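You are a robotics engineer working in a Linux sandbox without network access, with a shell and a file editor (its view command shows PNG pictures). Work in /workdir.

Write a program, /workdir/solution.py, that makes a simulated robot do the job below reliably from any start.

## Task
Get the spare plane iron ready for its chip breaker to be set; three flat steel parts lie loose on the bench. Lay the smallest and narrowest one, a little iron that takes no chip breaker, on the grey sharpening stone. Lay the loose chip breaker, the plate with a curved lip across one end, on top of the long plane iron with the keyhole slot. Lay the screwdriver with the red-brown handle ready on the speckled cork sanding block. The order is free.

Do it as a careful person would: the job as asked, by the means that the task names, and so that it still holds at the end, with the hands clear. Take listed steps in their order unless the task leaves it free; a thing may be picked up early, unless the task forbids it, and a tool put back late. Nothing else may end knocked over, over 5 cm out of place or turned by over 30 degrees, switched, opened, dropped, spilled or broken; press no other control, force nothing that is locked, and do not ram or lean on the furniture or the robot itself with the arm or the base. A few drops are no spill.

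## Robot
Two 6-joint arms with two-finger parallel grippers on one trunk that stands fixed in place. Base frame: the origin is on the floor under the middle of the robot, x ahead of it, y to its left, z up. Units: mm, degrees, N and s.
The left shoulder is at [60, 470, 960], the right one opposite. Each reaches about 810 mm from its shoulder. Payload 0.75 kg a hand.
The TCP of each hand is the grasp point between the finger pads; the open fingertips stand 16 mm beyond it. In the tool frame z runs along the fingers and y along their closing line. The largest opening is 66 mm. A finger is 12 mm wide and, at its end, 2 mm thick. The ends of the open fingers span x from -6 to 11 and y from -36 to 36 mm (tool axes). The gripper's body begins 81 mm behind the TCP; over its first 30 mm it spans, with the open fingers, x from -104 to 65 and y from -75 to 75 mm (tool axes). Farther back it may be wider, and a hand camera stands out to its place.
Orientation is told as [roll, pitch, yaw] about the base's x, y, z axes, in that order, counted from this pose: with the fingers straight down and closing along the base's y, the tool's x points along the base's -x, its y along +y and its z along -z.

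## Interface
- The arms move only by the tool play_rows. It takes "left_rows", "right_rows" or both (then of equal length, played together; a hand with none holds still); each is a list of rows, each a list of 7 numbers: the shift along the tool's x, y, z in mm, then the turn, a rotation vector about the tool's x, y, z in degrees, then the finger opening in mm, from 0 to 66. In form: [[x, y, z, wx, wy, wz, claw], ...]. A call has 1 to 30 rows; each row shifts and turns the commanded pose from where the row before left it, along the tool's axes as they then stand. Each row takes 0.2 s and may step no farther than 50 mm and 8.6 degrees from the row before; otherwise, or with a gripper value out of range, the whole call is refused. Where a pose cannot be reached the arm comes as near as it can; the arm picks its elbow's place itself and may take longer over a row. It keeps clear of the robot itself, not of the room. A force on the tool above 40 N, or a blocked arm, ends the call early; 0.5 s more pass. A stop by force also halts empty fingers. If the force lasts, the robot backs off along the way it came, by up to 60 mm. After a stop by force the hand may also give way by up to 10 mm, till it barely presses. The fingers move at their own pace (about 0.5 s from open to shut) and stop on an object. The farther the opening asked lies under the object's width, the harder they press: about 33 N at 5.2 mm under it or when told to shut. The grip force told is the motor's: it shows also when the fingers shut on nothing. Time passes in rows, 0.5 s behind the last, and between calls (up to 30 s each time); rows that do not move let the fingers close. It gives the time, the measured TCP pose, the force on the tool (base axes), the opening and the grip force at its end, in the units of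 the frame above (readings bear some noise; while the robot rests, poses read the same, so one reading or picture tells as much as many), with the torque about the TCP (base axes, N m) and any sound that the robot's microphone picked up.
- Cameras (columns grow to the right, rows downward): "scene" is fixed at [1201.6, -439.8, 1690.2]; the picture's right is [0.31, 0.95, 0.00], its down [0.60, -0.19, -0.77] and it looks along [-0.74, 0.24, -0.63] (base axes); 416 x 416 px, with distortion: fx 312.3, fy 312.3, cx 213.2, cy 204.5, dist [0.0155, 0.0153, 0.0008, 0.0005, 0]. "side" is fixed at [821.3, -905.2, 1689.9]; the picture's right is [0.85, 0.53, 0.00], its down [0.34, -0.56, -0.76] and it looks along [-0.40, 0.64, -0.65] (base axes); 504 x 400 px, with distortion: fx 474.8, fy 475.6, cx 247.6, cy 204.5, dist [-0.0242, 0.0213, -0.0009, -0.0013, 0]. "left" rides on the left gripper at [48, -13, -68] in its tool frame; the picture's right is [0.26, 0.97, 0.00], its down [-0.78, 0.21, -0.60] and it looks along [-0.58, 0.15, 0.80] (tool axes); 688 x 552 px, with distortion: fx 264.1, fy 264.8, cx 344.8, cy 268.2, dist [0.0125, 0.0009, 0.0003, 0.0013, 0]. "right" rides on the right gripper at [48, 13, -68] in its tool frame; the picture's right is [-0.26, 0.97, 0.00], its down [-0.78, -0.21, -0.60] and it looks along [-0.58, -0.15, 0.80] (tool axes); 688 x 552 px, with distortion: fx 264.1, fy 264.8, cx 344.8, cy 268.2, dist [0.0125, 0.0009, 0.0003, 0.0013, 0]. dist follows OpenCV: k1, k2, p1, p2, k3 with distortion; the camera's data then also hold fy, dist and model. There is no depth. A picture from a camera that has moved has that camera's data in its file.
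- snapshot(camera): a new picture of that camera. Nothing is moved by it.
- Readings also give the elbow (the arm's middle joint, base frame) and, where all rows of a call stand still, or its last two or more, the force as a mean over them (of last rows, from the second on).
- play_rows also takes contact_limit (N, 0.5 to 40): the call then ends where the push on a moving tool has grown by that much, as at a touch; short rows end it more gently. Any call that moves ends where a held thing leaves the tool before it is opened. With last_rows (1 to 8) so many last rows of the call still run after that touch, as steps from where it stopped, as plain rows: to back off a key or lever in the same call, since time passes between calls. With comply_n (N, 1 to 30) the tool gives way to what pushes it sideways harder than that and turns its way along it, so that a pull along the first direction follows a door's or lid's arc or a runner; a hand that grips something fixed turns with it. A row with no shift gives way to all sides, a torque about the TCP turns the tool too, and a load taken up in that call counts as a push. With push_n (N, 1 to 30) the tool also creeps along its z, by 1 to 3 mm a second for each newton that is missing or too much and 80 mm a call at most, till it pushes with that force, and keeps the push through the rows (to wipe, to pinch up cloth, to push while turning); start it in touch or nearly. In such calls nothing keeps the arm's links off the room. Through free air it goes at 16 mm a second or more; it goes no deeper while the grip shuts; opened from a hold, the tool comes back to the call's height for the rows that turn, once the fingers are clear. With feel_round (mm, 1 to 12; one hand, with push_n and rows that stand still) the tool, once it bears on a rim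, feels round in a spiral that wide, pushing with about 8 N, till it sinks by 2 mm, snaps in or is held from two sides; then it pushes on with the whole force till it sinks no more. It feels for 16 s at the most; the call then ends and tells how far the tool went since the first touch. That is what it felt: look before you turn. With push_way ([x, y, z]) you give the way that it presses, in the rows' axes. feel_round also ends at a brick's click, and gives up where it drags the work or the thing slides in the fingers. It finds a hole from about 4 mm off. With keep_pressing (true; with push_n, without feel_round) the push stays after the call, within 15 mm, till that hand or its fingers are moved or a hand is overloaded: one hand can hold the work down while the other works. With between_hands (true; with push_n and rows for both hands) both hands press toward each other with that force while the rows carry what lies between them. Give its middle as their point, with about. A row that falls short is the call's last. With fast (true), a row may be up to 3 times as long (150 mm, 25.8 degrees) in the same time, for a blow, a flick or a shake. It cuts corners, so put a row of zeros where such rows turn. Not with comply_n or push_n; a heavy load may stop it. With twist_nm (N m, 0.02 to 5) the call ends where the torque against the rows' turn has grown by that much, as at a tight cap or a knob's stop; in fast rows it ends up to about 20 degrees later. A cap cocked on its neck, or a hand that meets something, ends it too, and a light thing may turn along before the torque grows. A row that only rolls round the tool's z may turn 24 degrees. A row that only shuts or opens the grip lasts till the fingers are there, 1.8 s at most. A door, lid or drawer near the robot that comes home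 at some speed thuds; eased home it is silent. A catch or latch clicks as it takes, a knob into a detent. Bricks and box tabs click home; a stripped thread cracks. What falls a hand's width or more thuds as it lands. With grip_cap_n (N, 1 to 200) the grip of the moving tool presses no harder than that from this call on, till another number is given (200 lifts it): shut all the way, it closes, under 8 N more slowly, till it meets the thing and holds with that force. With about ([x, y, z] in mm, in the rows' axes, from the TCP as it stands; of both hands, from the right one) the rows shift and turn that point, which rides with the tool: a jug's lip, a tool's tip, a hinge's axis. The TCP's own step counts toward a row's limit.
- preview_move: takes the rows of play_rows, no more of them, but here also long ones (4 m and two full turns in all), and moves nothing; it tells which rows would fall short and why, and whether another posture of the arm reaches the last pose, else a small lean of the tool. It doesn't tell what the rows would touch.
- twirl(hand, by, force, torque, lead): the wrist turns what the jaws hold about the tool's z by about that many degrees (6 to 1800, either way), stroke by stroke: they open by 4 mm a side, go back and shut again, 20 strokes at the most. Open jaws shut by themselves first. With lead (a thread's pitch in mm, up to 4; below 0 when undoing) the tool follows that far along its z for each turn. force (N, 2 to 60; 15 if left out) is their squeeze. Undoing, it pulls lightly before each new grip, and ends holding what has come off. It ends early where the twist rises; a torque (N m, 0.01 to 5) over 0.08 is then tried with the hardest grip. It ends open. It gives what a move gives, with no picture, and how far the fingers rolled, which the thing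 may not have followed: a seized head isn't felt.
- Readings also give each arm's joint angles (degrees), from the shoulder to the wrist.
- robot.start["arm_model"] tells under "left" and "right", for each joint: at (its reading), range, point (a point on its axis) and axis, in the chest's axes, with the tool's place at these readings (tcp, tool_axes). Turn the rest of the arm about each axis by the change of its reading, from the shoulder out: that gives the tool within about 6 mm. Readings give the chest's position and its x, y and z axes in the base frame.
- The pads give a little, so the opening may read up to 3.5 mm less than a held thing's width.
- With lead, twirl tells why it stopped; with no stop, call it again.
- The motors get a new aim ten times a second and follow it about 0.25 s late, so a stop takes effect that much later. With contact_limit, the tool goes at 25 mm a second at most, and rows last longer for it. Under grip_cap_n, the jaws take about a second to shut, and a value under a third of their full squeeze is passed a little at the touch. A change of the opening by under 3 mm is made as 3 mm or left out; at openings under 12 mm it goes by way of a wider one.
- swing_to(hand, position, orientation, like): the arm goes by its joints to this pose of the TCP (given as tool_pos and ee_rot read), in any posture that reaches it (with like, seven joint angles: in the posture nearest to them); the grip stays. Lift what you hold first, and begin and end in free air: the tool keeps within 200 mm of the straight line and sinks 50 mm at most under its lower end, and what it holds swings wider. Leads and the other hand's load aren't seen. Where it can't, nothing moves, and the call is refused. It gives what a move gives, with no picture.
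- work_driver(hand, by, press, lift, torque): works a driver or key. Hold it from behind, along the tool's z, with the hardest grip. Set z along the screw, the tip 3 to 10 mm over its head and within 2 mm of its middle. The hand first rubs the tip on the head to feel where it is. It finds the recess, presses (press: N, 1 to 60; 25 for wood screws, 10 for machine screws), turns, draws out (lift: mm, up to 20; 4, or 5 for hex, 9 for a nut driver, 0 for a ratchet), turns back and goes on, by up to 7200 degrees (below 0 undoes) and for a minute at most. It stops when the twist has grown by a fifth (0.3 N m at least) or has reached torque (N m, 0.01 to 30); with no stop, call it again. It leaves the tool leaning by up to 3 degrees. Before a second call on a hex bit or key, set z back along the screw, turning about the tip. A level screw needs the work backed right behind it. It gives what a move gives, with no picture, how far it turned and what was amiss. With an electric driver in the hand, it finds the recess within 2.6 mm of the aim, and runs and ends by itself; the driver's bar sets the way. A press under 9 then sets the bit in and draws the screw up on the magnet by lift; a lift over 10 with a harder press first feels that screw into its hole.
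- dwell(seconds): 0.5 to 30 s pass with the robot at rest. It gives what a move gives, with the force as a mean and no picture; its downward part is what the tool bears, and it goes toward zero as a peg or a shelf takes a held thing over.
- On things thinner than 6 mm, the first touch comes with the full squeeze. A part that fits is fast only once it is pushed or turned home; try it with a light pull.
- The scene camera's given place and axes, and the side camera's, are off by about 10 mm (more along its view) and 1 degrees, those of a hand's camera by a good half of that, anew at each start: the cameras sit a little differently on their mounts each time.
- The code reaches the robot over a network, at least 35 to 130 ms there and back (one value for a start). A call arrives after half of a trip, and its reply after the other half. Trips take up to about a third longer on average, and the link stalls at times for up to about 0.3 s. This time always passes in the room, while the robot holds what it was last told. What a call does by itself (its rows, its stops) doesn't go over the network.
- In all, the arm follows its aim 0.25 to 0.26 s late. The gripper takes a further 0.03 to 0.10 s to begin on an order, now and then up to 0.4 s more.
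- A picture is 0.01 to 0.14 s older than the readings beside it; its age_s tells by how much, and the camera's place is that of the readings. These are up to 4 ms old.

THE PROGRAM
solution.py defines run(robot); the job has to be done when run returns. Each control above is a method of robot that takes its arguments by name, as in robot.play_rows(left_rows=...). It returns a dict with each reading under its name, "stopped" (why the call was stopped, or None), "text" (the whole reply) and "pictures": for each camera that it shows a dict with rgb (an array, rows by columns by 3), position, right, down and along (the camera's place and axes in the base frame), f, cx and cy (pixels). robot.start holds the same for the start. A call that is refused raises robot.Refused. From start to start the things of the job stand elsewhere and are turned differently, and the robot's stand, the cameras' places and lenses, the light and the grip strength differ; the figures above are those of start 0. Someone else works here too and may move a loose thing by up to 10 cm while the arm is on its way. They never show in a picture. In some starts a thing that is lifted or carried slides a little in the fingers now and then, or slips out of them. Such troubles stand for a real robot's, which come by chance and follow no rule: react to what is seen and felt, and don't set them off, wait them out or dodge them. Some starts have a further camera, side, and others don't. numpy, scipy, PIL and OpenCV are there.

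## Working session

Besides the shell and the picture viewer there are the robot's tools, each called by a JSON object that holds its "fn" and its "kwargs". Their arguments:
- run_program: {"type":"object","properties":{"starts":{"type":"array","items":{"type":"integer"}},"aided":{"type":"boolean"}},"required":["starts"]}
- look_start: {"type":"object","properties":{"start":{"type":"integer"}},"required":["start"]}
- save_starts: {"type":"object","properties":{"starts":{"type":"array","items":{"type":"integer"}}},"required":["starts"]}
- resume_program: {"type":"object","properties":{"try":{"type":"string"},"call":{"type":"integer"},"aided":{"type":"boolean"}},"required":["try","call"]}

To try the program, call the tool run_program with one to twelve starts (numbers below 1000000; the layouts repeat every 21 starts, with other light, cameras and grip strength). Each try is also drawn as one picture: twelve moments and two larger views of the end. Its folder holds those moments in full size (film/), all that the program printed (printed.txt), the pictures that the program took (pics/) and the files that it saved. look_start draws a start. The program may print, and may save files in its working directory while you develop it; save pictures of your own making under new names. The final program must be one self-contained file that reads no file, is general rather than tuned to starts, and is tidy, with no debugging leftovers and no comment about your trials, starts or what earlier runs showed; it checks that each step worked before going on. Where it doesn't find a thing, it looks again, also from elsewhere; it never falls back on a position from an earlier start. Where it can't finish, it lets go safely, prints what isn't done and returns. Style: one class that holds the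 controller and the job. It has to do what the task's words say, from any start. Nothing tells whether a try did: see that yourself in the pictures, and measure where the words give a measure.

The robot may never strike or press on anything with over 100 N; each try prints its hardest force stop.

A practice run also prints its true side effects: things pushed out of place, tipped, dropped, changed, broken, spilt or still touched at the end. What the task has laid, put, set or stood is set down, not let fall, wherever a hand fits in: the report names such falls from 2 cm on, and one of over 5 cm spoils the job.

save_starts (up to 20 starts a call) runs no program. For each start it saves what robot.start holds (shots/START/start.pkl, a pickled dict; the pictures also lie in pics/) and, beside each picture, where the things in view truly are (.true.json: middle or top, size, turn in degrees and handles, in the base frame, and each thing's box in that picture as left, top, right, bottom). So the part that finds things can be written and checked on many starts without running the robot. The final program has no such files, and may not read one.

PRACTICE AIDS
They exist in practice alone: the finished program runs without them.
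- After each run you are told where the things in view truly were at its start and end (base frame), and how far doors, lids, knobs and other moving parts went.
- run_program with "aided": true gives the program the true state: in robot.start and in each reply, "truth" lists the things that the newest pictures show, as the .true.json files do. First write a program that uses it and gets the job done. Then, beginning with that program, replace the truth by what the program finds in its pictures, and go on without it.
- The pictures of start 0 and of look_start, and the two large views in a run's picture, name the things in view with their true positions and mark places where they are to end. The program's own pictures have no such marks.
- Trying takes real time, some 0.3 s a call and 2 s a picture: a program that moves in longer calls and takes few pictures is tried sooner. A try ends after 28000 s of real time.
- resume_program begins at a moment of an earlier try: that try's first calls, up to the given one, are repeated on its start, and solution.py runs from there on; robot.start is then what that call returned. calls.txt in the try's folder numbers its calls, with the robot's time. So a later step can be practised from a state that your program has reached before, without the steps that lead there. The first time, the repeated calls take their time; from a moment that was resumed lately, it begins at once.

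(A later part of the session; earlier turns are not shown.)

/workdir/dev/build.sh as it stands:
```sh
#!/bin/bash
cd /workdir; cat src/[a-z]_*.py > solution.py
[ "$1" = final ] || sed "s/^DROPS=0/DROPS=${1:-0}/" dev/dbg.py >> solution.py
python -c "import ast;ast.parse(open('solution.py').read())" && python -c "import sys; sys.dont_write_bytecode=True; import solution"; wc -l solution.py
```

```bash
cd /workdir; sed -n 1,290p src/m_job.py
```

```text
# ---------------------------------------------------------------- the controller and the job

# Where the left hand looks from (the right one opposite): x, y, height over the bench, turn inward and tilt.
SURVEY_PLACES = ((380, 200, 265, 18, 5), (280, 290, 260, 5, 0), (450, 220, 250, 0, 25), (400, 60, 230, 35, 10),
                 (430, 340, 250, -10, 10))


class Job:
    """Steers by the hand cameras: every grip and release is made relative to the thing as that hand sees it.
    A step that fails raises RuntimeError; the hand then lets go safely and the part is tried afresh."""

    def __init__(self, robot):
        self.robot = robot
        self.reading = robot.start
        self.command = {}  # the pose that each arm was last told; a stop voids them
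        self.claw = dict.fromkeys(HANDS, FULL_OPENING)
        self.offsets = np.zeros(12)  # from the joints' readings to their true angles
        self.doubt = OFFSET_DOUBT.copy()  # the offsets' covariance
        self.given_mount = {hand: np.linalg.inv(self.read_tool(hand)) @ camera_pose(robot.start["pictures"][hand])
                            for hand in HANDS}
        self.mount = {hand: (self.given_mount[hand], 0.0) for hand in HANDS}  # and how well it is calibrated
        self.hand = None  # the hand that is out over the bench
        self.view = None  # its last picture
        self.sightings = {}  # how each thing was last seen, unless a hand has moved it since
        self.poses = {}  # where the things are, as far as known
        self.missing = set(SEARCH_ORDER)  # the things that have to be searched for
        self.fallen = set()  # the parts that left the fingers and were not seen since
        self.first_sightings = {}
        self.moved = set()  # the parts that a hand has moved
        self.setbacks = 0  # the failed tries on a part as it lies now
        self.failed_grips = []  # and the grips that they had
        self.laid = {}  # how each part was seen on its target
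        self.held = None  # the name of the part in the fingers and its pose in the tool frame

    # ------------------------------------------------------------ moving

    def read_tool(self, hand):
        pose = shift(*self.reading[hand + "_tool_pos"])
        pose[:3, :3] = Rotation.from_euler("xyz", self.reading[hand + "_ee_rot"], degrees=True).as_matrix()
        return pose @ FINGERS_DOWN

    def joints(self):
        return inverse(self.hand, self.read_tool(self.hand))

    def tool(self):
        """Where the tool truly is, as far as known."""
        return forward(self.hand, self.joints() + self.offsets[JOINTS[self.hand]])

    def joints_for(self, tools):
        return inverse(self.hand, within_reach(self.hand, tools)) - self.offsets[JOINTS[self.hand]]

    def opening(self):
        return self.reading[self.hand + "_gripper_width"]

    def swing(self, hand, pose):
        """Go to a pose as read, by the joints. This also makes the commanded pose known."""
        pose = within_reach(hand, pose)
        angles = Rotation.from_matrix((pose @ FINGERS_DOWN)[:3, :3]).as_euler("xyz", degrees=True)
        try:
            self.reading = self.robot.swing_to(hand=hand, position=pose[:3, 3].tolist(), orientation=angles.tolist(),
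                                               like=list(self.reading[hand + "_joint angles"]))
        except self.robot.Refused:
            pose = self.read_tool(hand)
        self.command[hand] = pose

    def play(self, joint_commands, retries=2):
        """Command these joint angles one after the other, and come to rest. Friction alone can trip the force stop
        of a stretched arm, so the way is taken up again after one."""
        hand, rows = self.hand, []
        for q in joint_commands:
            pose = forward(hand, q)
            step = step_between(self.command[hand], pose)
            for remaining in range(int(max(np.linalg.norm(step[:3]) / 45, np.linalg.norm(step[3:]) / 8)) + 1, 0, -1):
                step = step_between(self.command[hand], pose) / remaining
                rows.append([*step.tolist(), self.claw[hand]])
                self.command[hand] = self.command[hand] @ step_pose(step)
        rows.append([0.0] * 6 + [self.claw[hand]])
        for first in range(0, len(rows), 30):
            self.reading = self.robot.play_rows(**{hand + "_rows": rows[first:first + 30]})
            trouble = self.reading["stopped"] or "out of reach" in self.reading["text"] and "a pose was out of reach"
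            if trouble:
                self.command.clear()
                self.swing(hand, shift(z=20) @ self.read_tool(hand))
                if "force" not in trouble or not retries:
                    raise RuntimeError(trouble.partition(";")[0])
                reached = np.abs(np.reshape(joint_commands, (-1, 6)) - self.joints()).max(1)
                return self.play(joint_commands[reached.argmin() if len(reached) else 0:], retries - 1)

    def set_fingers(self, opening):
        self.claw[self.hand] = float(np.clip(opening, 0, FULL_OPENING))
        self.play([])

    def move(self, *waypoints, pace=30.0):
        """Go through the waypoints in straight lines, with the commands leading the joints against friction."""
        path = [self.tool()]
        for goal in waypoints:
            path += line(path[-1], goal, pace)
        joints = self.joints_for(np.array(path))
        lead, anchor, commands = inverse(self.hand, self.command[self.hand]) - joints[0], joints[0], []
        for q in joints[1:]:
            moved = np.abs(q - anchor) > 0.1
            lead = np.where(moved, np.where(q < anchor, *friction_leads(q)), lead)
            anchor = np.where(moved, q, anchor)
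            commands.append(q + lead)
        self.play(commands)

    def settle(self, goal, tolerance=1.0):
        """Work off what friction has left of the fingertips' way to the goal, sparing the sticky shoulder."""
        hand, weights = self.hand, np.array([0.6, 1, 1, 1.2, 1.0, 1.0])
        goal = forward(hand, self.joints_for(goal)) @ shift(*TIP)

        def miss(q):
            return weights * step_between(goal, forward(hand, q) @ shift(*TIP))

        for _ in range(4):
            q = self.joints()
            error, slopes = -miss(q), slopes_of(miss, q)
            if np.linalg.norm(error[:3]) < tolerance and np.linalg.norm(error[3:]) < 2.5 * tolerance:
                return
            change = np.linalg.solve(slopes.T @ slopes + np.diag([0.3, 8, 0.5, 0.3, 0.3, 0.1]), slopes.T @ error)
            lead = inverse(hand, self.command[hand]) - q
            back, ahead = friction_leads(q)
            pushed = change + np.where(change > 0, np.maximum(lead, ahead), np.minimum(lead, back))
            self.play([q + np.where(np.abs(change) * np.linalg.norm(slopes, axis=0) > 0.3, pushed, lead)])

    def travel(self, goal):
        """With an empty hand: up, over and down to the goal."""
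        start = self.tool()
        heights = [max(BENCH_Z + 70, apply(pose, TIP)[2]) for pose in (start, goal)]
        self.claw[self.hand] = FULL_OPENING
        self.move(*path_over(self.hand, start, goal, heights, 38), goal, pace=38)

    def use(self, hand):
        """Bring the other hand out of this one's way."""
        if self.hand not in (None, hand):
            self.travel(PARK[self.hand])
        if hand and hand not in self.command:
            self.swing(hand, PARK[hand])
        self.hand = hand

    # ------------------------------------------------------------ looking

    def look(self):
        """A picture from the hand's camera, with the fingers masked."""
        hand = self.hand
        picture = self.robot.snapshot(camera=hand)["pictures"][hand]
        if self.held is None and self.mount[hand][1] < 0.88:
            self.mount[hand] = max(self.mount[hand], calibrate_mount(picture, self.given_mount[hand], self.opening()),
                                   key=lambda fit: fit[1])
        tool = self.tool()
        self.view = dict(make_view(picture, tool @ self.mount[hand][0]), tool=tool)
        for hull in finger_hulls(self.opening()):
            hide(self.view, apply(tool, hull), 3)
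        return self.view

    def learn(self, mismatch, noise):
        """Correct the joints' offsets by a mismatch that depends on them. A gross one counts for little."""
        error, slopes = mismatch(self.offsets), slopes_of(mismatch, self.offsets)
        spread, noise = slopes @ self.doubt @ slopes.T, np.diag(noise ** 2)
        noise *= 1 + (error @ np.linalg.solve(spread + noise, error) / 4) ** 2
        gain = self.doubt @ slopes.T @ np.linalg.inv(spread + noise)
        self.offsets -= gain @ error
        self.doubt -= gain @ slopes @ self.doubt

    def note(self, name, pose):
        """Keep a pose fitted in the last picture. The joints' offsets are learnt from things that lie flat on the
        bench and from things that were seen before."""
        old, new = self.sightings.get(name), (self.hand, self.joints(), np.linalg.inv(self.view["tool"]) @ pose)
        distance = np.linalg.norm(new[2][:3, 3])
        if name not in {DRIVER} | self.fallen and lies_on_bench(self.poses.get(name, shift(z=BENCH_Z))):
            self.learn(lambda offsets: lean_and_height(sighted(new, offsets)), [1, 1, 2] + distance / np.r_[200, 200, 50])
        if old:
            distance = np.hypot(distance, np.linalg.norm(old[2][:3, 3]))
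            self.learn(lambda offsets: step_between(sighted(old, offsets), sighted(new, offsets))[[0, 1, 5]],
                       [1.5, 1.5, 0.6] + distance / np.r_[60, 60, 350])
        self.sightings[name] = new
        self.first_sightings.setdefault(name, new)
        self.missing.discard(name)
        self.fallen.discard(name)

    def tilt_doubt(self):
        """How far things may seem to lean in the next picture."""
        slopes = slopes_of(lambda q: np.degrees(forward(self.hand, q)[:3, 2]), self.joints())
        return np.sqrt(np.trace(slopes @ self.doubt[JOINTS[self.hand], JOINTS[self.hand]] @ slopes.T)) + 1.0

    def identify(self, spans):
        """Fit these things in the last picture, each within its span of where it was, a missing one anywhere."""
        view, found, tilt = self.view, {}, self.tilt_doubt()
        for name in sorted(SEARCH_ORDER, key=lambda name: (name not in self.poses, name == LONG and name in self.poses)):
            poses, pose = {**self.poses, **found}, None
            if name not in spans:
                continue
            if name in self.fallen:
                pose = locate_fallen(view, name, poses, tilt)
            elif name in self.poses:
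                pose = locate(view, name, poses, spans[name], tilt)
            if pose is None and name in self.missing:
                pose, quality = detect(view, name, poses, (510, 0.28 * SHOULDER[self.hand][1]), (290, 430), tilt)
                pose = pose if quality > GOOD_FIT else None
            if pose is not None:
                found[name] = pose
                mask(view, name, pose, name in JOBS or name not in self.poses)
        self.update(found)
        return set(found)

    def update(self, found):
        self.doubt += 0.02 * (OFFSET_DOUBT - self.doubt)
        for name, pose in found.items():
            self.note(name, pose)
        self.poses.update({name: levelled(sighted(seen, self.offsets)) for name, seen in self.sightings.items()})

    def observe(self, wanted, span=0.0):
        """Look for a thing where it is expected, or within span of there, and follow the things around it.
        Gives the names of those found."""
        view, spans = self.look(), {}
        if self.held:
            self.refit_held()
        for name in set(self.poses) - self.missing - {self.held and self.held[0]}:
            in_sight = share_in_sight(view, name, self.poses[name])
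            if in_sight > 0.25 and np.linalg.norm(self.poses[name][:2, 3] - view["tool"][:2, 3]) < 200:
                spans[name] = 120 * (in_sight > 0.6)
        return self.identify({**spans, wanted: span})

    def refit_held(self):
        """Follow the held part as it slides in the fingers, and mask it in the picture."""
        (part, in_tool), tool = self.held, self.view["tool"]
        for slack, tilt, needed in ((3, 3, FAIR_FIT), (8, 6, GOOD_FIT)):
            pose, quality = refine(self.view, part, tool @ in_tool, slack, tilt, False)
            if quality > needed:
                self.held = part, np.linalg.inv(tool) @ pose
            if quality > GOOD_FIT:
                break
        rim = np.vstack([BULK[part], BULK[part] - [0, 0, 4]])
        hide(self.view, apply(tool @ self.held[1], rim), 3)

    def survey(self, names):
        """Search the bench from one place after another, until these things are found. After setbacks the search
        begins at other places."""
        places = np.roll(SURVEY_PLACES, min(1 - self.setbacks, 0), axis=0)
        hands = sorted(HANDS, key=lambda hand: hand != self.hand)
        for (x, y, height, inward, tilt), hand in itertools.product(places, hands):
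            if not self.missing & set(names):
                return
            side = np.sign(SHOULDER[hand][1])
            self.use(hand)
            self.travel(hand_pose(x, side * y, BENCH_Z + height, -side * inward, tilt))
            self.look()
            self.identify({name: 120 * (name in self.missing) for name in SEARCH_ORDER})
        if self.missing & set(names):
            raise RuntimeError("can't find the " + " and the ".join(sorted(self.missing & set(names))))

    # ------------------------------------------------------------ taking a part

    def front(self):
        """How near to the robot the bench surely comes between the arms, judged by what lay on it at first."""
        return min((apply(sighted(seen, self.offsets), outline(name) * (name in (LONG, BREAKER)))[:, 0].min()
                    for name, seen in self.first_sightings.items() if name != DRIVER))

    def obstacles(self, *left_out):
        return obstacle_points(self.poses, *left_out)

    def look_from(self, tool, part):
        """Go to this tool pose and find the part. One that seems to lie on its target proves nothing unless the
        target is seen too."""
        self.travel(tool)
        found = self.observe(part, 130)
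        if part not in found:
            self.missing.add(part)
            raise RuntimeError("it isn't where it was")
        if self.rests_on_target(part) and JOBS[part] not in found:
            self.missing.add(JOBS[part])

    def inspect(self, part, grip):
        """Look at a part from well short of this grip on it."""
        self.look_from(shift(z=15) @ self.poses[part] @ grip @ shift(z=-60), part)

    def approach(self, part):
        """Plan the part's move and look at it from there, until the plan stands. Gives the grip and a relay spot."""
        ready = []
        for looks in range(1, 5):
            cost, hand, option, spot = plan(part, self.poses, self.front(), self.failed_grips + ready)
            if not np.isfinite(cost):
                break
            grip = grip_pose(part, *option)
            self.failed_grips.append((hand, option, 6.0))
            if ready and (hand, option[0]) == (ready[0][0], ready[0][1][0]):
                return grip, spot
            self.use(hand)
```

```bash
cd /workdir; sed -n 290,560p src/m_job.py; cat dev/dbg.py
```

```text
            self.use(hand)
            self.inspect(part, grip)
            self.failed_grips.pop()
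            ready = [(hand, option, -2.0 * looks ** 3)]
        raise RuntimeError("no hand finds a way to move it")

    def drag_clear(self, part):
        """Where a part is hard to grip as it lies, hook it with the shut fingertips and draw it to a better place."""
        as_it_lies = least_pick_cost(part, self.poses[part], self.obstacles(part)) + 8 * len(self.failed_grips)
        if as_it_lies < 25 or self.rests_on_target(part):
            return
        cost, hand, start, end = plan_drag(part, self.poses, self.front())
        if cost + 10 >= as_it_lies:
            return
        hook, way = np.linalg.inv(self.poses[part]) @ start, end @ np.linalg.inv(start)
        self.use(hand)
        self.inspect(part, hook)
        self.claw[hand] = 0.0
        self.move(*(shift(z=height) @ self.poses[part] @ hook for height in (50, 27)), pace=10)
        self.align(part, shift(z=27) @ hook, 2.0)
        start = self.poses[part] @ hook
        self.move(start, pace=4)
        self.move(start, way @ start, pace=5)
        self.move(shift(z=45) @ way @ start, pace=10)
        self.lose(part, way @ self.poses[part])
        self.survey([part])

    def finger_room(self, part, tool, *left_out):
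        """How far each finger may stand off the part."""
        low, high = low_and_high(part, self.poses[part], self.obstacles(part, *left_out))
        gaps = free_gaps(tool, GRIP_WIDTH[part] / 2, np.vstack([low, high]) if part == SMALL else high)
        return np.clip(gaps / 2, LEAST_ROOM[part], min(10, (FULL_OPENING - GRIP_WIDTH[part]) / 2))

    def align(self, part, grip, tolerance):
        """Bring the hand to this pose in the part's frame, as the pictures show it."""
        for _ in range(4):
            self.settle(self.poses[part] @ grip, tolerance / 2)
            before = self.poses[part]
            if part not in self.observe(part) or np.linalg.norm(before[:3, 3] - self.poses[part][:3, 3]) > 20:
                raise RuntimeError("it has moved")
            error = step_between(self.poses[part] @ grip @ shift(*TIP), self.tool() @ shift(*TIP))
            if abs(error[1]) < tolerance and np.linalg.norm(error[:3]) < 5 and np.linalg.norm(error[3:]) < 3.5:
                return
            self.move(self.poses[part] @ grip, pace=10)

    def descend(self, part, grip, depth, room):
        """Lower the fingers to this grip, telling them to go deeper until they are there or stand on the bench."""
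        height = np.inf
        for _ in range(4):
            self.move(self.poses[part] @ shift(z=-depth) @ grip, pace=4)
            if part not in self.observe(part):
                raise RuntimeError("it has moved")
            error = apply(np.linalg.inv(self.poses[part]) @ self.tool(), TIP) - apply(grip, TIP)
            if abs(error[1]) > room + 2 or abs(error[0]) > 20:
                raise RuntimeError("the fingers are not beside it")
            if error[2] < (DOWN_Z[part] if error[2] < height - 0.7 else DOWN_Z[part] + 1.5):
                return
            height, depth = error[2], depth + 3
        raise RuntimeError("the fingers don't get down beside it")

    def grasp(self, part, grip):
        """Lower the open fingers beside the part, close them on it and see how it sits."""
        self.move(shift(z=55) @ self.poses[part] @ grip, pace=15)
        for height, loosest in ((40, 6.0), (HOVER_Z[part], 2.5)):
            room = self.finger_room(part, self.poses[part] @ grip)
            self.claw[self.hand] = GRIP_WIDTH[part] + room.sum()
            hover = shift(z=height) @ grip @ shift(y=(room[1] - room[0]) / 2)
            self.move(self.poses[part] @ hover, pace=8)
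            self.align(part, hover, np.clip(room.min() * loosest / 5, loosest / 3.5, loosest))
        grip = shift(z=-HOVER_Z[part]) @ hover
        beside = free_gaps(self.poses[part] @ grip, GRIP_WIDTH[part] / 2, self.obstacles(part))
        if part == BREAKER and (beside < room + 3).any():
            self.descend(part, shift(z=3.5) @ grip, 0.0, room.max())
        else:
            self.descend(part, grip, PRESS_Z[part], room.max())
        in_tool = np.linalg.inv(self.tool()) @ self.poses[part]
        self.set_fingers(0)
        self.held = part, shift(y=-in_tool[1, 3]) @ in_tool
        del self.sightings[part]
        self.check_grip()
        if part == SMALL and part not in self.moved:  # it may lie with an edge under the long iron
            raised = shift(z=2) @ self.tool()
            out = way_out(part, self.poses[part], self.front(), self.obstacles(part))
            if out[:2, 3].any():
                self.move(raised, out @ raised, pace=5)
        self.look()
        self.refit_held()

    def check_grip(self):
        if not LEAST_GRIP[self.held[0]] < self.opening() < GRIP_WIDTH[self.held[0]] + 4:
            raise RuntimeError("it isn't in the fingers")

    # ------------------------------------------------------------ laying it down

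    def carrying_height(self, goal):
        """The fingertips' height at which the held part just clears what lies on its way to this tool pose."""
        (part, in_tool), tool = self.held, self.tool()
        way = np.linspace(*((pose @ in_tool)[:2, 3] for pose in (tool, goal)), 12)
        obstacles = self.obstacles(part)
        near = np.linalg.norm(obstacles[:, None, :2] - way, axis=-1).min(1) < 100
        ground = max(BENCH_Z + PLACE_HEIGHT[CORK if part == DRIVER else STONE], self.poses[part][2, 3], *obstacles[near, 2])
        return ground + 20 + apply(goal, TIP)[2] - (goal @ in_tool)[2, 3]

    def way_to(self, goal, above=0.0):
        """Tool poses that lift the held part gently and bring it to over this tool pose, and this much higher.
        On the way it stays over the bench, and so low that it can't fall far."""
        start, height = self.tool(), self.carrying_height(goal)
        rise = max(height - apply(start, TIP)[2], 0)
        inward = max(self.front() + EDGE_MARGIN - (start @ self.held[1])[0, 3], 0)
        heights = [apply(start, TIP)[2] + rise, height + above]
        return [*line(start, shift(z=min(rise, 10)) @ start, 5), shift(z=rise) @ start,
                *path_over(self.hand, shift(x=inward) @ start, goal, heights, 30)]

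    def goal_on_target(self):
        """The best tool pose for laying the held part on its target, in the target's frame."""
        part, grip = self.held[0], np.linalg.inv(self.held[1])
        cost, index = plan_goal(self.hand, part, grip[None], self.poses[JOBS[part]], self.obstacles(part, JOBS[part]))
        if not np.isfinite(cost[0]):
            raise RuntimeError(f"the {JOBS[part]} is out of this hand's reach")
        return GOALS[part][0][index[0]] @ grip

    def viewpoints(self, target, goal):
        """Places around the goal, best first, from where the held part and the fingers hide least of the target:
        each a tool pose and a height above the way there."""
        x, y, above = combinations(range(-100, 101, 20), range(-100, 101, 20), (5, 25)).T
        tools = shift(x, y) @ goal
        raised = within_reach(self.hand, shift(z=self.carrying_height(goal) + above - apply(goal, TIP)[2]) @ tools)
        edges = apply(self.view["tool"] @ np.linalg.inv(raised) @ self.poses[target], EDGES[target][0])
        in_sight = sample(cv2.erode(self.view["free"], np.ones((25, 25), np.uint8)), project(self.view, edges), 0)
        crosswise = np.abs(EDGES[target][1][:, 0]) < 0.9
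        (part, in_tool), obstacles = self.held, self.obstacles(self.held[0])
        detour = np.hypot(x, y) + np.linalg.norm(tools[:, :2, 3] - self.tool()[:2, 3], axis=1)
        over_rim = distances(part, raised @ in_tool, obstacles[obstacles[:, 2] > BENCH_Z + 15]).min(1, initial=99) < 8
        merit = (np.minimum(in_sight.mean(1), 0.75) - excess(0.4 - in_sight.mean(1), 0.3) + 0.5 * np.minimum(in_sight[:, crosswise].mean(1), 0.6)
                 - detour / 400 - above / 400 - 0.1 * over_rim - 0.06 * strain(self.hand, raised)
                 - excess(self.front() + 35 - (raised @ in_tool)[:, 0, 3], 15))
        chosen = []
        for index in np.argsort(-merit)[:120]:
            if all(np.hypot(x[index] - x[i], y[index] - y[i]) > 50 for i in chosen):
                chosen.append(index)
        return [(tools[index], above[index]) for index in chosen[:3]]

    def aim(self):
        """Find the held part's target afresh. Gives the pose that the part is to have on it."""
        target = JOBS[self.held[0]]
        for viewpoint in self.viewpoints(target, self.poses[target] @ self.goal_on_target()):
            self.move(*self.way_to(*viewpoint))
            self.check_grip()
            if target in self.observe(target, 130):
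                return self.poses[target] @ self.goal_on_target() @ self.held[1]
        self.missing.add(target)
        raise RuntimeError(f"the {target} isn't where it was")

    def set_down(self, pose):
        """Carry the held part to this pose, let go and draw the hand back."""
        goal = pose @ np.linalg.inv(self.held[1])
        way = self.way_to(goal)
        self.move(*way, *line(way[-1], shift(z=7) @ goal, 8))
        self.settle(shift(z=7) @ goal, PLACE_TOLERANCE[self.held[0]])
        self.move(shift(z=-3) @ goal, pace=3.5)
        self.check_grip()
        self.let_go()

    def let_go(self):
        (part, in_tool), tool = self.held, self.tool()
        self.poses[part], self.held = levelled(tool @ in_tool), None
        self.set_fingers(GRIP_WIDTH[part] + 2 * min(self.finger_room(part, tool, JOBS[part]).min() + 2, 7))
        self.move(shift(z=35) @ self.tool(), pace=8)

    def lose(self, part, pose):
        """A part was left to itself at about this pose, and has to be searched for."""
        self.poses[part] = resting(part, pose, self.poses)
        self.sightings.pop(part, None)
        self.fallen.add(part)
        self.missing.add(part)
        self.lies_anew(part)

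    def lies_anew(self, part):
        self.moved.add(part)
        self.setbacks, self.failed_grips = 0, []

    def rests_on_target(self, part):
        target = JOBS[part]
        relative = np.linalg.inv(self.poses[target]) @ self.poses[part]
        room = HALF_SIZE[target] - (0, 15 if part == BREAKER else 0)
        return bool((np.abs(apply(relative, FOOTING[part])[:, :2]) < room).all()
                    and abs(relative[2, 3] - PLACE_HEIGHT[target]) < 10 and inclination(relative) < 12)

    # ------------------------------------------------------------ the job

    def transfer(self, part):
        """Move a part to its target, or to a spot from where it can be brought there. Tells whether it is in place."""
        self.survey([part, JOBS[part]])
        self.drag_clear(part)
        grip, spot = self.approach(part)
        if not self.rests_on_target(part):
            self.grasp(part, grip)
            self.set_down(self.aim() if spot is None else shift(z=self.poses[part][2, 3] - BENCH_Z) @ spot)
            self.lies_anew(part)
            self.inspect(part, grip)
        self.laid[part] = self.sightings[part]
        self.survey([JOBS[part]])
        return self.rests_on_target(part)

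    def recover(self):
        """After a failed step: put a held part back where it was taken, and lift the open hand clear."""
        if self.held and self.opening() > LEAST_GRIP[self.held[0]]:
            self.set_down(self.poses[self.held[0]])
        elif self.held:
            (part, in_tool), self.held = self.held, None
            self.lose(part, self.tool() @ in_tool)
        tool = self.tool()
        self.move(shift(z=max(BENCH_Z + 60 - apply(tool, TIP)[2], 0)) @ tool, pace=10)

    def still_in_place(self, part):
        """Look at a laid part again, from where it was seen to be in place."""
        hand, q, _ = self.laid[part]
        self.use(hand)
        self.look_from(forward(hand, q + self.offsets[JOINTS[hand]]), part)
        change = step_between(sighted(self.laid[part], self.offsets), self.poses[part])
        self.survey([JOBS[part]])
        return np.linalg.norm(change[:3]) < 8 and abs(change[5]) < 5 or self.rests_on_target(part)

    def attempt(self, step, *arguments):
        """Take a step. Gives what it gives, or None where it failed."""
        try:
            return step(*arguments)
        except (RuntimeError, self.robot.Refused) as trouble:
            print(f"{step.__name__} failed: {trouble}")
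            return None

    def work_on(self, part):
        """Try a part until it is in place. Tells whether it is."""
        self.setbacks, self.failed_grips = 0, []
        for _ in range(ATTEMPTS):
            in_place = None if self.held else self.attempt(self.transfer, part)
            if in_place is None:
                self.setbacks += 1
                self.attempt(self.recover)
            if in_place or self.setbacks == PATIENCE:
                return bool(in_place)
        return False

    def run(self):
        for hand in HANDS:
            self.swing(hand, PARK[hand])
        self.attempt(self.survey, SEARCH_ORDER)
        placed = [part for part in JOBS if self.work_on(part)]
        undone = [part for part in JOBS
                  if not (part in placed and (part == placed[-1] or self.attempt(self.still_in_place, part))
                          or self.work_on(part))]
        if self.held:
            self.attempt(self.let_go)
        self.attempt(self.use, None)
        print("not done: " + ", ".join(undone) if undone else "done")


def run(robot):
    Job(robot).run()


# ---- dev logging
DROPS=0
import pickle, time as _time
np.set_printoptions(precision=1,suppress=True,linewidth=200)
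_NAMES=dict(zip(['block plane iron','spare iron','spare chip breaker','diamond sharpening stone','sanding block','chip breaker screwdriver'],[SMALL,LONG,BREAKER,STONE,CORK,DRIVER]))
import sys; _MOV=[]; _LOG=[]; _TXT=[]; _print=print
def print(*a):
    t=' '.join(str(x) for x in a); _TXT.append(t)
    if not t.startswith(('[',' ')): _print(t[:90])
_refine0=refine
def refine(view,name,*a,**k):
    r=_refine0(view,name,*a,**k); q=view.setdefault('q',{}); q[name]=max(q.get(name,0),float(r[1])); return r
_plan0=plan
def plan(part,*a):
    r=_plan0(part,*a); print('  plan',part,'%.1f'%r[0],r[1],r[2],None if r[3] is None else np.r_[r[3][:2,3],heading(r[3])]); return r
class _Robot:
    def __init__(s,r): s.r=r; s.start=r.start; s.Refused=r.Refused; s.n=0; s.last=None
    def __getattr__(s,k):
        def f(**kw):
            s.n+=1; o=getattr(s.r,k)(**kw); s.last=o
            if o.get('stopped') or 'out of reach' in o['text']: print('  STOP',o['stopped'],'|',o['text'][:0].replace('\n',' '))
            return o
        return f
class Dbg(Job):
    def P(s,*a): print('[%3d %5.1f]'%(s.robot.n,s.reading['time']),*a)
    def st(s):
        T=s.tool(); return '%s tip %s dir %.0f F %s w %.1f'%(s.hand[0],apply(T,TIP),heading(T@FINGERS_DOWN),np.array(s.reading[s.hand+'_ft_force']),s.opening())
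    def look(s):
        v=Job.look(s); o=s.robot.last
        s.rec=dict(n=s.robot.n,hand=s.hand,view={k:x for k,x in v.items() if k not in('channels','free')},w=s.opening(),before=dict(s.poses),held=s.held,truth=o.get('truth'),found={},tag=s.tag,tilt=s.tilt_doubt(),q_read=s.joints()); _LOG.append(s.rec); return v
    def update(s,found):
        s.rec['found']=dict(found); s.rec['q']=dict(s.view.get('q',{})); old=dict(s.poses); Job.update(s,found)
        s.P('see',s.st(),'tw',s.offsets[JOINTS[s.hand]],'mt %.2f'%s.mount[s.hand][1])
        for n,q in s.view.get('q',{}).items():
            if n in found: print('        %s q%.2f at %s d %s lean %s'%(n[:9],q,np.r_[s.poses[n][:3,3],heading(s.poses[n])],step_between(old[n],s.poses[n])[[0,1,2,5]] if n in old else '',step_between(levelled(found[n]),found[n])[3:5]))
            elif q>0.3: print('        (%s q%.2f)'%(n[:9],q))
    def refit_held(s):
        a=s.held[1]; Job.refit_held(s); s.rec['held2']=s.held; s.P('held q%.2f'%s.view.get('q',{}).pop(s.held[0],0),step_between(a,s.held[1]),'tip in part',apply(np.linalg.inv(s.held[1]),TIP),s.st())
    def settle(s,goal,*a):
        n=s.robot.n; e0=apply(s.tool(),TIP)-apply(goal,TIP); Job.settle(s,goal,*a); s.P('settle',e0,'->',apply(s.tool(),TIP)-apply(goal,TIP),step_between(goal,s.tool())[3:],s.robot.n-n)
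    def play(s,cmds,*a):
        fn=sys._getframe(2).f_code.co_name
        if 0<DROPS<9 and s.held and fn in('aim','set_down') and len(cmds)>5 and s.drops.get(s.held[0],0)<DROPS and len(cmds)>2 and s.rng.random()<len(cmds)/30:
            s.drops[s.held[0]]=s.drops.get(s.held[0],0)+1; k=s.rng.integers(3,len(cmds)+1); Job.play(s,cmds[:k]); w=s.opening()
            s.P('DROP',s.held[0],s.st())
            for w in (w+7,0): s.claw[s.hand]=float(w); s.reading=s.robot.play_rows(**{s.hand+'_rows':[[0]*6+[float(w)]]})
            raise RuntimeError('DROP')
        m=dict(n=s.robot.n,hand=s.hand,q0=s.joints(),c0=inverse(s.hand,s.command[s.hand]),cmds=np.array(cmds),held=s.held and s.held[0],tag=s.tag,fn=sys._getframe(1).f_code.co_name,fn2=sys._getframe(2).f_code.co_name,goal=getattr(s,'goal',None),stop=True); _MOV.append(m)
        try: Job.play(s,cmds,*a); m['stop']=False
        finally: m.update(q=s.joints(),F=np.array(s.reading[s.hand+'_ft_force']))
    def aim(s):
        P=Job.aim(s); p=s.held[0]; t=JOBS[p]
        if DROPS==9 and p==DRIVER and s.drops.get(p,0)<2:
            s.drops[p]=s.drops.get(p,0)+1; T=s.poses[t]; rel=np.linalg.inv(T)@P; yaw=heading(rel)
            if abs(np.sin(np.radians(yaw)))<0.6: yaw=180*round(yaw/180); half=31
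            else: yaw=90+180*round((yaw-90)/180); half=55
            c=[T@turn('z',yaw)@shift(-25+s.rng.uniform(-20,20),sd*(half+16.5),33) for sd in(1,-1)]; g=np.linalg.inv(s.held[1])
            c.sort(key=lambda x:float(strain(s.hand,x@g))+s.rng.uniform(0,6)); goal=c[0]@g
            s.move(*s.way_to(goal),goal); s.settle(goal,1.5); w=s.opening(); s.P('DROP',p,s.st())
            for w in (w+7,0): s.claw[s.hand]=float(w); s.reading=s.robot.play_rows(**{s.hand+'_rows':[[0]*6+[float(w)]]})
            raise RuntimeError('DROP')
        return P
    def work_on(s,p): return True if DROPS==9 and p!=DRIVER else Job.work_on(s,p)
    def still_in_place(s,p): return True if DROPS==9 and p!=DRIVER else Job.still_in_place(s,p)
    def joints_for(s,t): s.goal=Job.joints_for(s,t); return s.goal
    def set_fingers(s,w): Job.set_fingers(s,w); s.P('fingers %.1f'%w,s.st())
    def finger_room(s,*a): r=Job.finger_room(s,*a); print('  room',r); return r
def _tagged(k):
    def f(s,*a):
        s.tag=k+' '+' '.join(x for x in a if isinstance(x,str)); s.P('==',s.tag); return g(s,*a)
    g=getattr(Dbg,k); setattr(Dbg,k,f)
_pd=plan_drag
def plan_drag(*a):
    r=_pd(*a); print('  plan drag %.1f'%r[0],r[1],*([apply(r[2],TIP),apply(r[3],TIP),heading(r[2]@FINGERS_DOWN),inclination(r[2]@FINGERS_DOWN)] if r[1] else [])); return r
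for _k in('survey','inspect','grasp','aim','set_down','recover'): _tagged(_k)
_wo=way_out
def way_out(*a):
    r=_wo(*a); print('  way_out',r[:2,3]); return r
def run(robot):
    for h in HANDS:
        if h not in robot.start['pictures']: robot.start['pictures'][h]=robot.snapshot(camera=h)['pictures'][h]
    J=Dbg(_Robot(robot)); J.tag=''; J.drops={}; J.rng=np.random.default_rng(int(abs(robot.start['left_tool_pos'][0]*1000+robot.start['right_tool_pos'][1]*77)))
    try: J.run()
    finally:
        J.P('END cpu %.0f'%_time.process_time()); pickle.dump(dict(views=_LOG,moves=_MOV),open('log.pkl','wb')); open('dbg.txt','w').write('\n'.join(_TXT)+'\n')
```

```bash
cd /workdir; cat dev/t40.py; cat dev/t37.py; cat dev/sv.py; cat dev/t13.py; cat dev/ev.sh; cat dev/lg.sh; cat dev/ed.py
```

```text
from t13 import *
for run in ('019_start80','019_start72','019_start74'):
    out=[]
    for r in loglist(run):
        if r['tag'].endswith('screwdriver') and not r['held'] and (DRIVER not in r['found'] or r['q'][DRIVER]<0.78):
            v=getview(r); p=locate(v,DRIVER,r['before'],130*r['tag'].startswith('insp'),r['tilt']); T=[t for t in r['truth'] if 'screwdriver' in t['name']]
            out.append('%d%s:%s'%(r['n'],r['tag'][0],'none' if p is None else '%.2f/e%d'%(refine(v,DRIVER,p,5,2,True)[1],np.linalg.norm(p[:2,3]-T[0]['centre'][:2]))))
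    print(run,*out)
from t13 import *
Q=[];H=[]
for f in sorted(glob.glob('/workdir/runs/01[5-9]_start*/log.pkl')):
    run=f.split('/')[3]
    for r in loglist(run):
        v=None
        if r.get('held2') and r['held'][0]==DRIVER and r['tag'].startswith('grasp'):
            v=getview(r); P=v['tool']@r['held'][1]; f_,q=refine(v,DRIVER,P,3,3,False); d=step_between(P,f_); H.append([q,*np.abs(d[[0,1,2,4,5]])])
        elif r['tag']=='grasp screwdriver' and not r['held']:
            v=getview(r); P=r['before'][DRIVER]; f_,q=refine(v,DRIVER,P,5,r['tilt'],True); d=step_between(P,f_); Q.append([q,*np.abs(d[[0,1,2,4,5]])])
for A in (Q,H): print(len(A)); print(np.percentile(A,[2,5,10,25,50,90,98],axis=0).T)
# sv.py run_start n1 n2 ... : show logged views with expected (blue), found (green), held (yellow)
from lib import *
def getview(r):
    v=dict(r['view']); v.pop('q',None); v['channels']=colour_channels(v['rgb']); v['free']=np.zeros(v['rgb'].shape[:2],np.uint8); v['free'][4:-4,4:-4]=1
    for h in finger_hulls(r['w']): hide(v,apply(v['tool'],h),3)
    return v
def draw(im,v,n,P,c):
    for p in project(v,apply(P,next(edges_seen(n,(np.linalg.inv(P)@v['camera'])[:3,3]))[0])):
        if abs(p).max()<2000: cv2.circle(im,(int(p[0]*4),int(p[1]*4)),4,c,-1,cv2.LINE_AA,2)
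_C={}
def loglist(run):
    if run not in _C: _C[run]=pickle.load(open(glob.glob('/workdir/runs/%s/log.pkl'%run)[0],'rb'))
    L=_C[run]; return L['views'] if isinstance(L,dict) else L
if __name__=='__main__':
    ims=[]
    for a in sys.argv[1:]:
        if '_' in a: run=a; continue
        r=[r for r in loglist(run) if r['n']==int(a)][0]; v=getview(r); im=v['rgb'][:,:,::-1].copy()
        for n,P in r['before'].items():
            if n not in r['found'] and not(r['held'] and r['held'][0]==n): draw(im,v,n,P,(255,80,0))
        for n,P in r['found'].items(): draw(im,v,n,P,(0,255,0))
        if r.get('held2'): draw(im,v,r['held2'][0],v['tool']@r['held2'][1],(0,255,255))
        im=im[:380].copy(); cv2.putText(im,f"{run} {a} {r['tag']}",(5,370),0,0.6,(0,255,255),2); ims.append(im)
    cv2.imwrite('/workdir/tmp/m1.png',mont(ims,min(3,len(ims)),(620,342)))
from sv import *
def rec(run,n): return [r for r in loglist(run) if r['n']==n][0]
def detail(v,name,pose,slack,tilt=2.0):
    camera=(np.linalg.inv(pose)@v['camera'])[:3,3]; points,directions=next(edges_seen(name,camera))
    widest=np.clip(slack*v['f']/np.linalg.norm(camera),4,30); reaches=np.r_[widest,np.geomspace(widest,np.clip(1.1*v["f"]/np.linalg.norm(camera),2,3.5),5)]
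    sigma=[1.5*slack,1.5*slack,slack,tilt/3 if name==DRIVER else tilt,tilt,0.7*slack]
    fitted,ins,fits=fit_edges(v,name,(points,directions),pose,sigma,reaches)
    cw=np.abs(directions@[0,camera[2],-camera[1]])>0.3*np.linalg.norm(camera[1:])
    print(name,slack,'sight %.2f'%ins.mean(),'cross %d/%d len %d/%d'%(fits[cw].sum(),(ins&cw).sum(),fits[~cw].sum(),(ins&~cw).sum()),step_between(pose,fitted),'col',has_its_colour(v,name,fitted))
    return fitted,fits
if __name__=='__main__':
    ims=[]
    for n,name in ((142,BREAKER),(115,LONG),(137,LONG),(340,LONG)):
        r=rec('011_start3',n); v=getview(r)
        if name==LONG and BREAKER in r['found']: hide(v,apply(r['found'][BREAKER],outline(BREAKER)*[.95,.9,1]),1)
        if r.get('held2'): hide(v,apply(v['tool']@r['held2'][1],np.vstack([BULK[BREAKER],BULK[BREAKER]-[0,0,4]])),3)
        print(n)
        for s in (18,10,5): f,ok=detail(v,name,r['before'][name],s,r['tilt'])
        ims.append(overlay(v,[(name,f,ok)])[:330])
    cv2.imwrite('/workdir/tmp/m1.png',mont(ims,2,(860,412)))
#!/bin/bash
# ev.sh run_start from to : events only
f=$(ls -d /workdir/runs/$1/ | head -1)dbg.txt
grep "== [gr]\|DROP \|STOP\|failed\|plan\|fingers 0" $f | grep -v "== recover\|failed: DROP\|failed: stopped" | sed 's/  */ /g; s/; the commanded.*//; s/ F \[.*w / w /' | sed -n "${2:-1},${3:-60}p" | cut -c1-120
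#!/bin/bash
# lg.sh run_start pattern nlines
f=$(ls -d /workdir/runs/$1*/ | head -1)dbg.txt
awk -v p="$2" '$0~p{f=1} f' $f | grep -v "^        (" | sed 's/ tw \[[^]]*\] mt [0-9.]*//; s/ lean \[[^]]*\]//; s/  */ /g' | head -${3:-50} | cut -c1-${4:-170}
def sub(f,a,b,n=1):
    s=open(f).read(); assert s.count(a)>=1,(f,a); open(f,'w').write(s.replace(a,b) if n==0 else s.replace(a,b,n))
def between(f,a,b,new):
    s=open(f).read(); i=s.index(a); j=s.index(b,i); open(f,'w').write(s[:i]+new+s[j:])
M,V,F,P,T,H=('/workdir/src/%s.py'%n for n in('m_job','d_vision','e_find','c_plan','b_things','a_head')); D='/workdir/dev/dbg.py'
```

```bash
cd /workdir; dev/build.sh 9; ls runs | tail -12
```

```text
1501 solution.py
017_start41
017_start53
018_start63
018_start71
018_start72
018_start74
018_start75
018_start80
019_start63
019_start72
019_start74
019_start80
```

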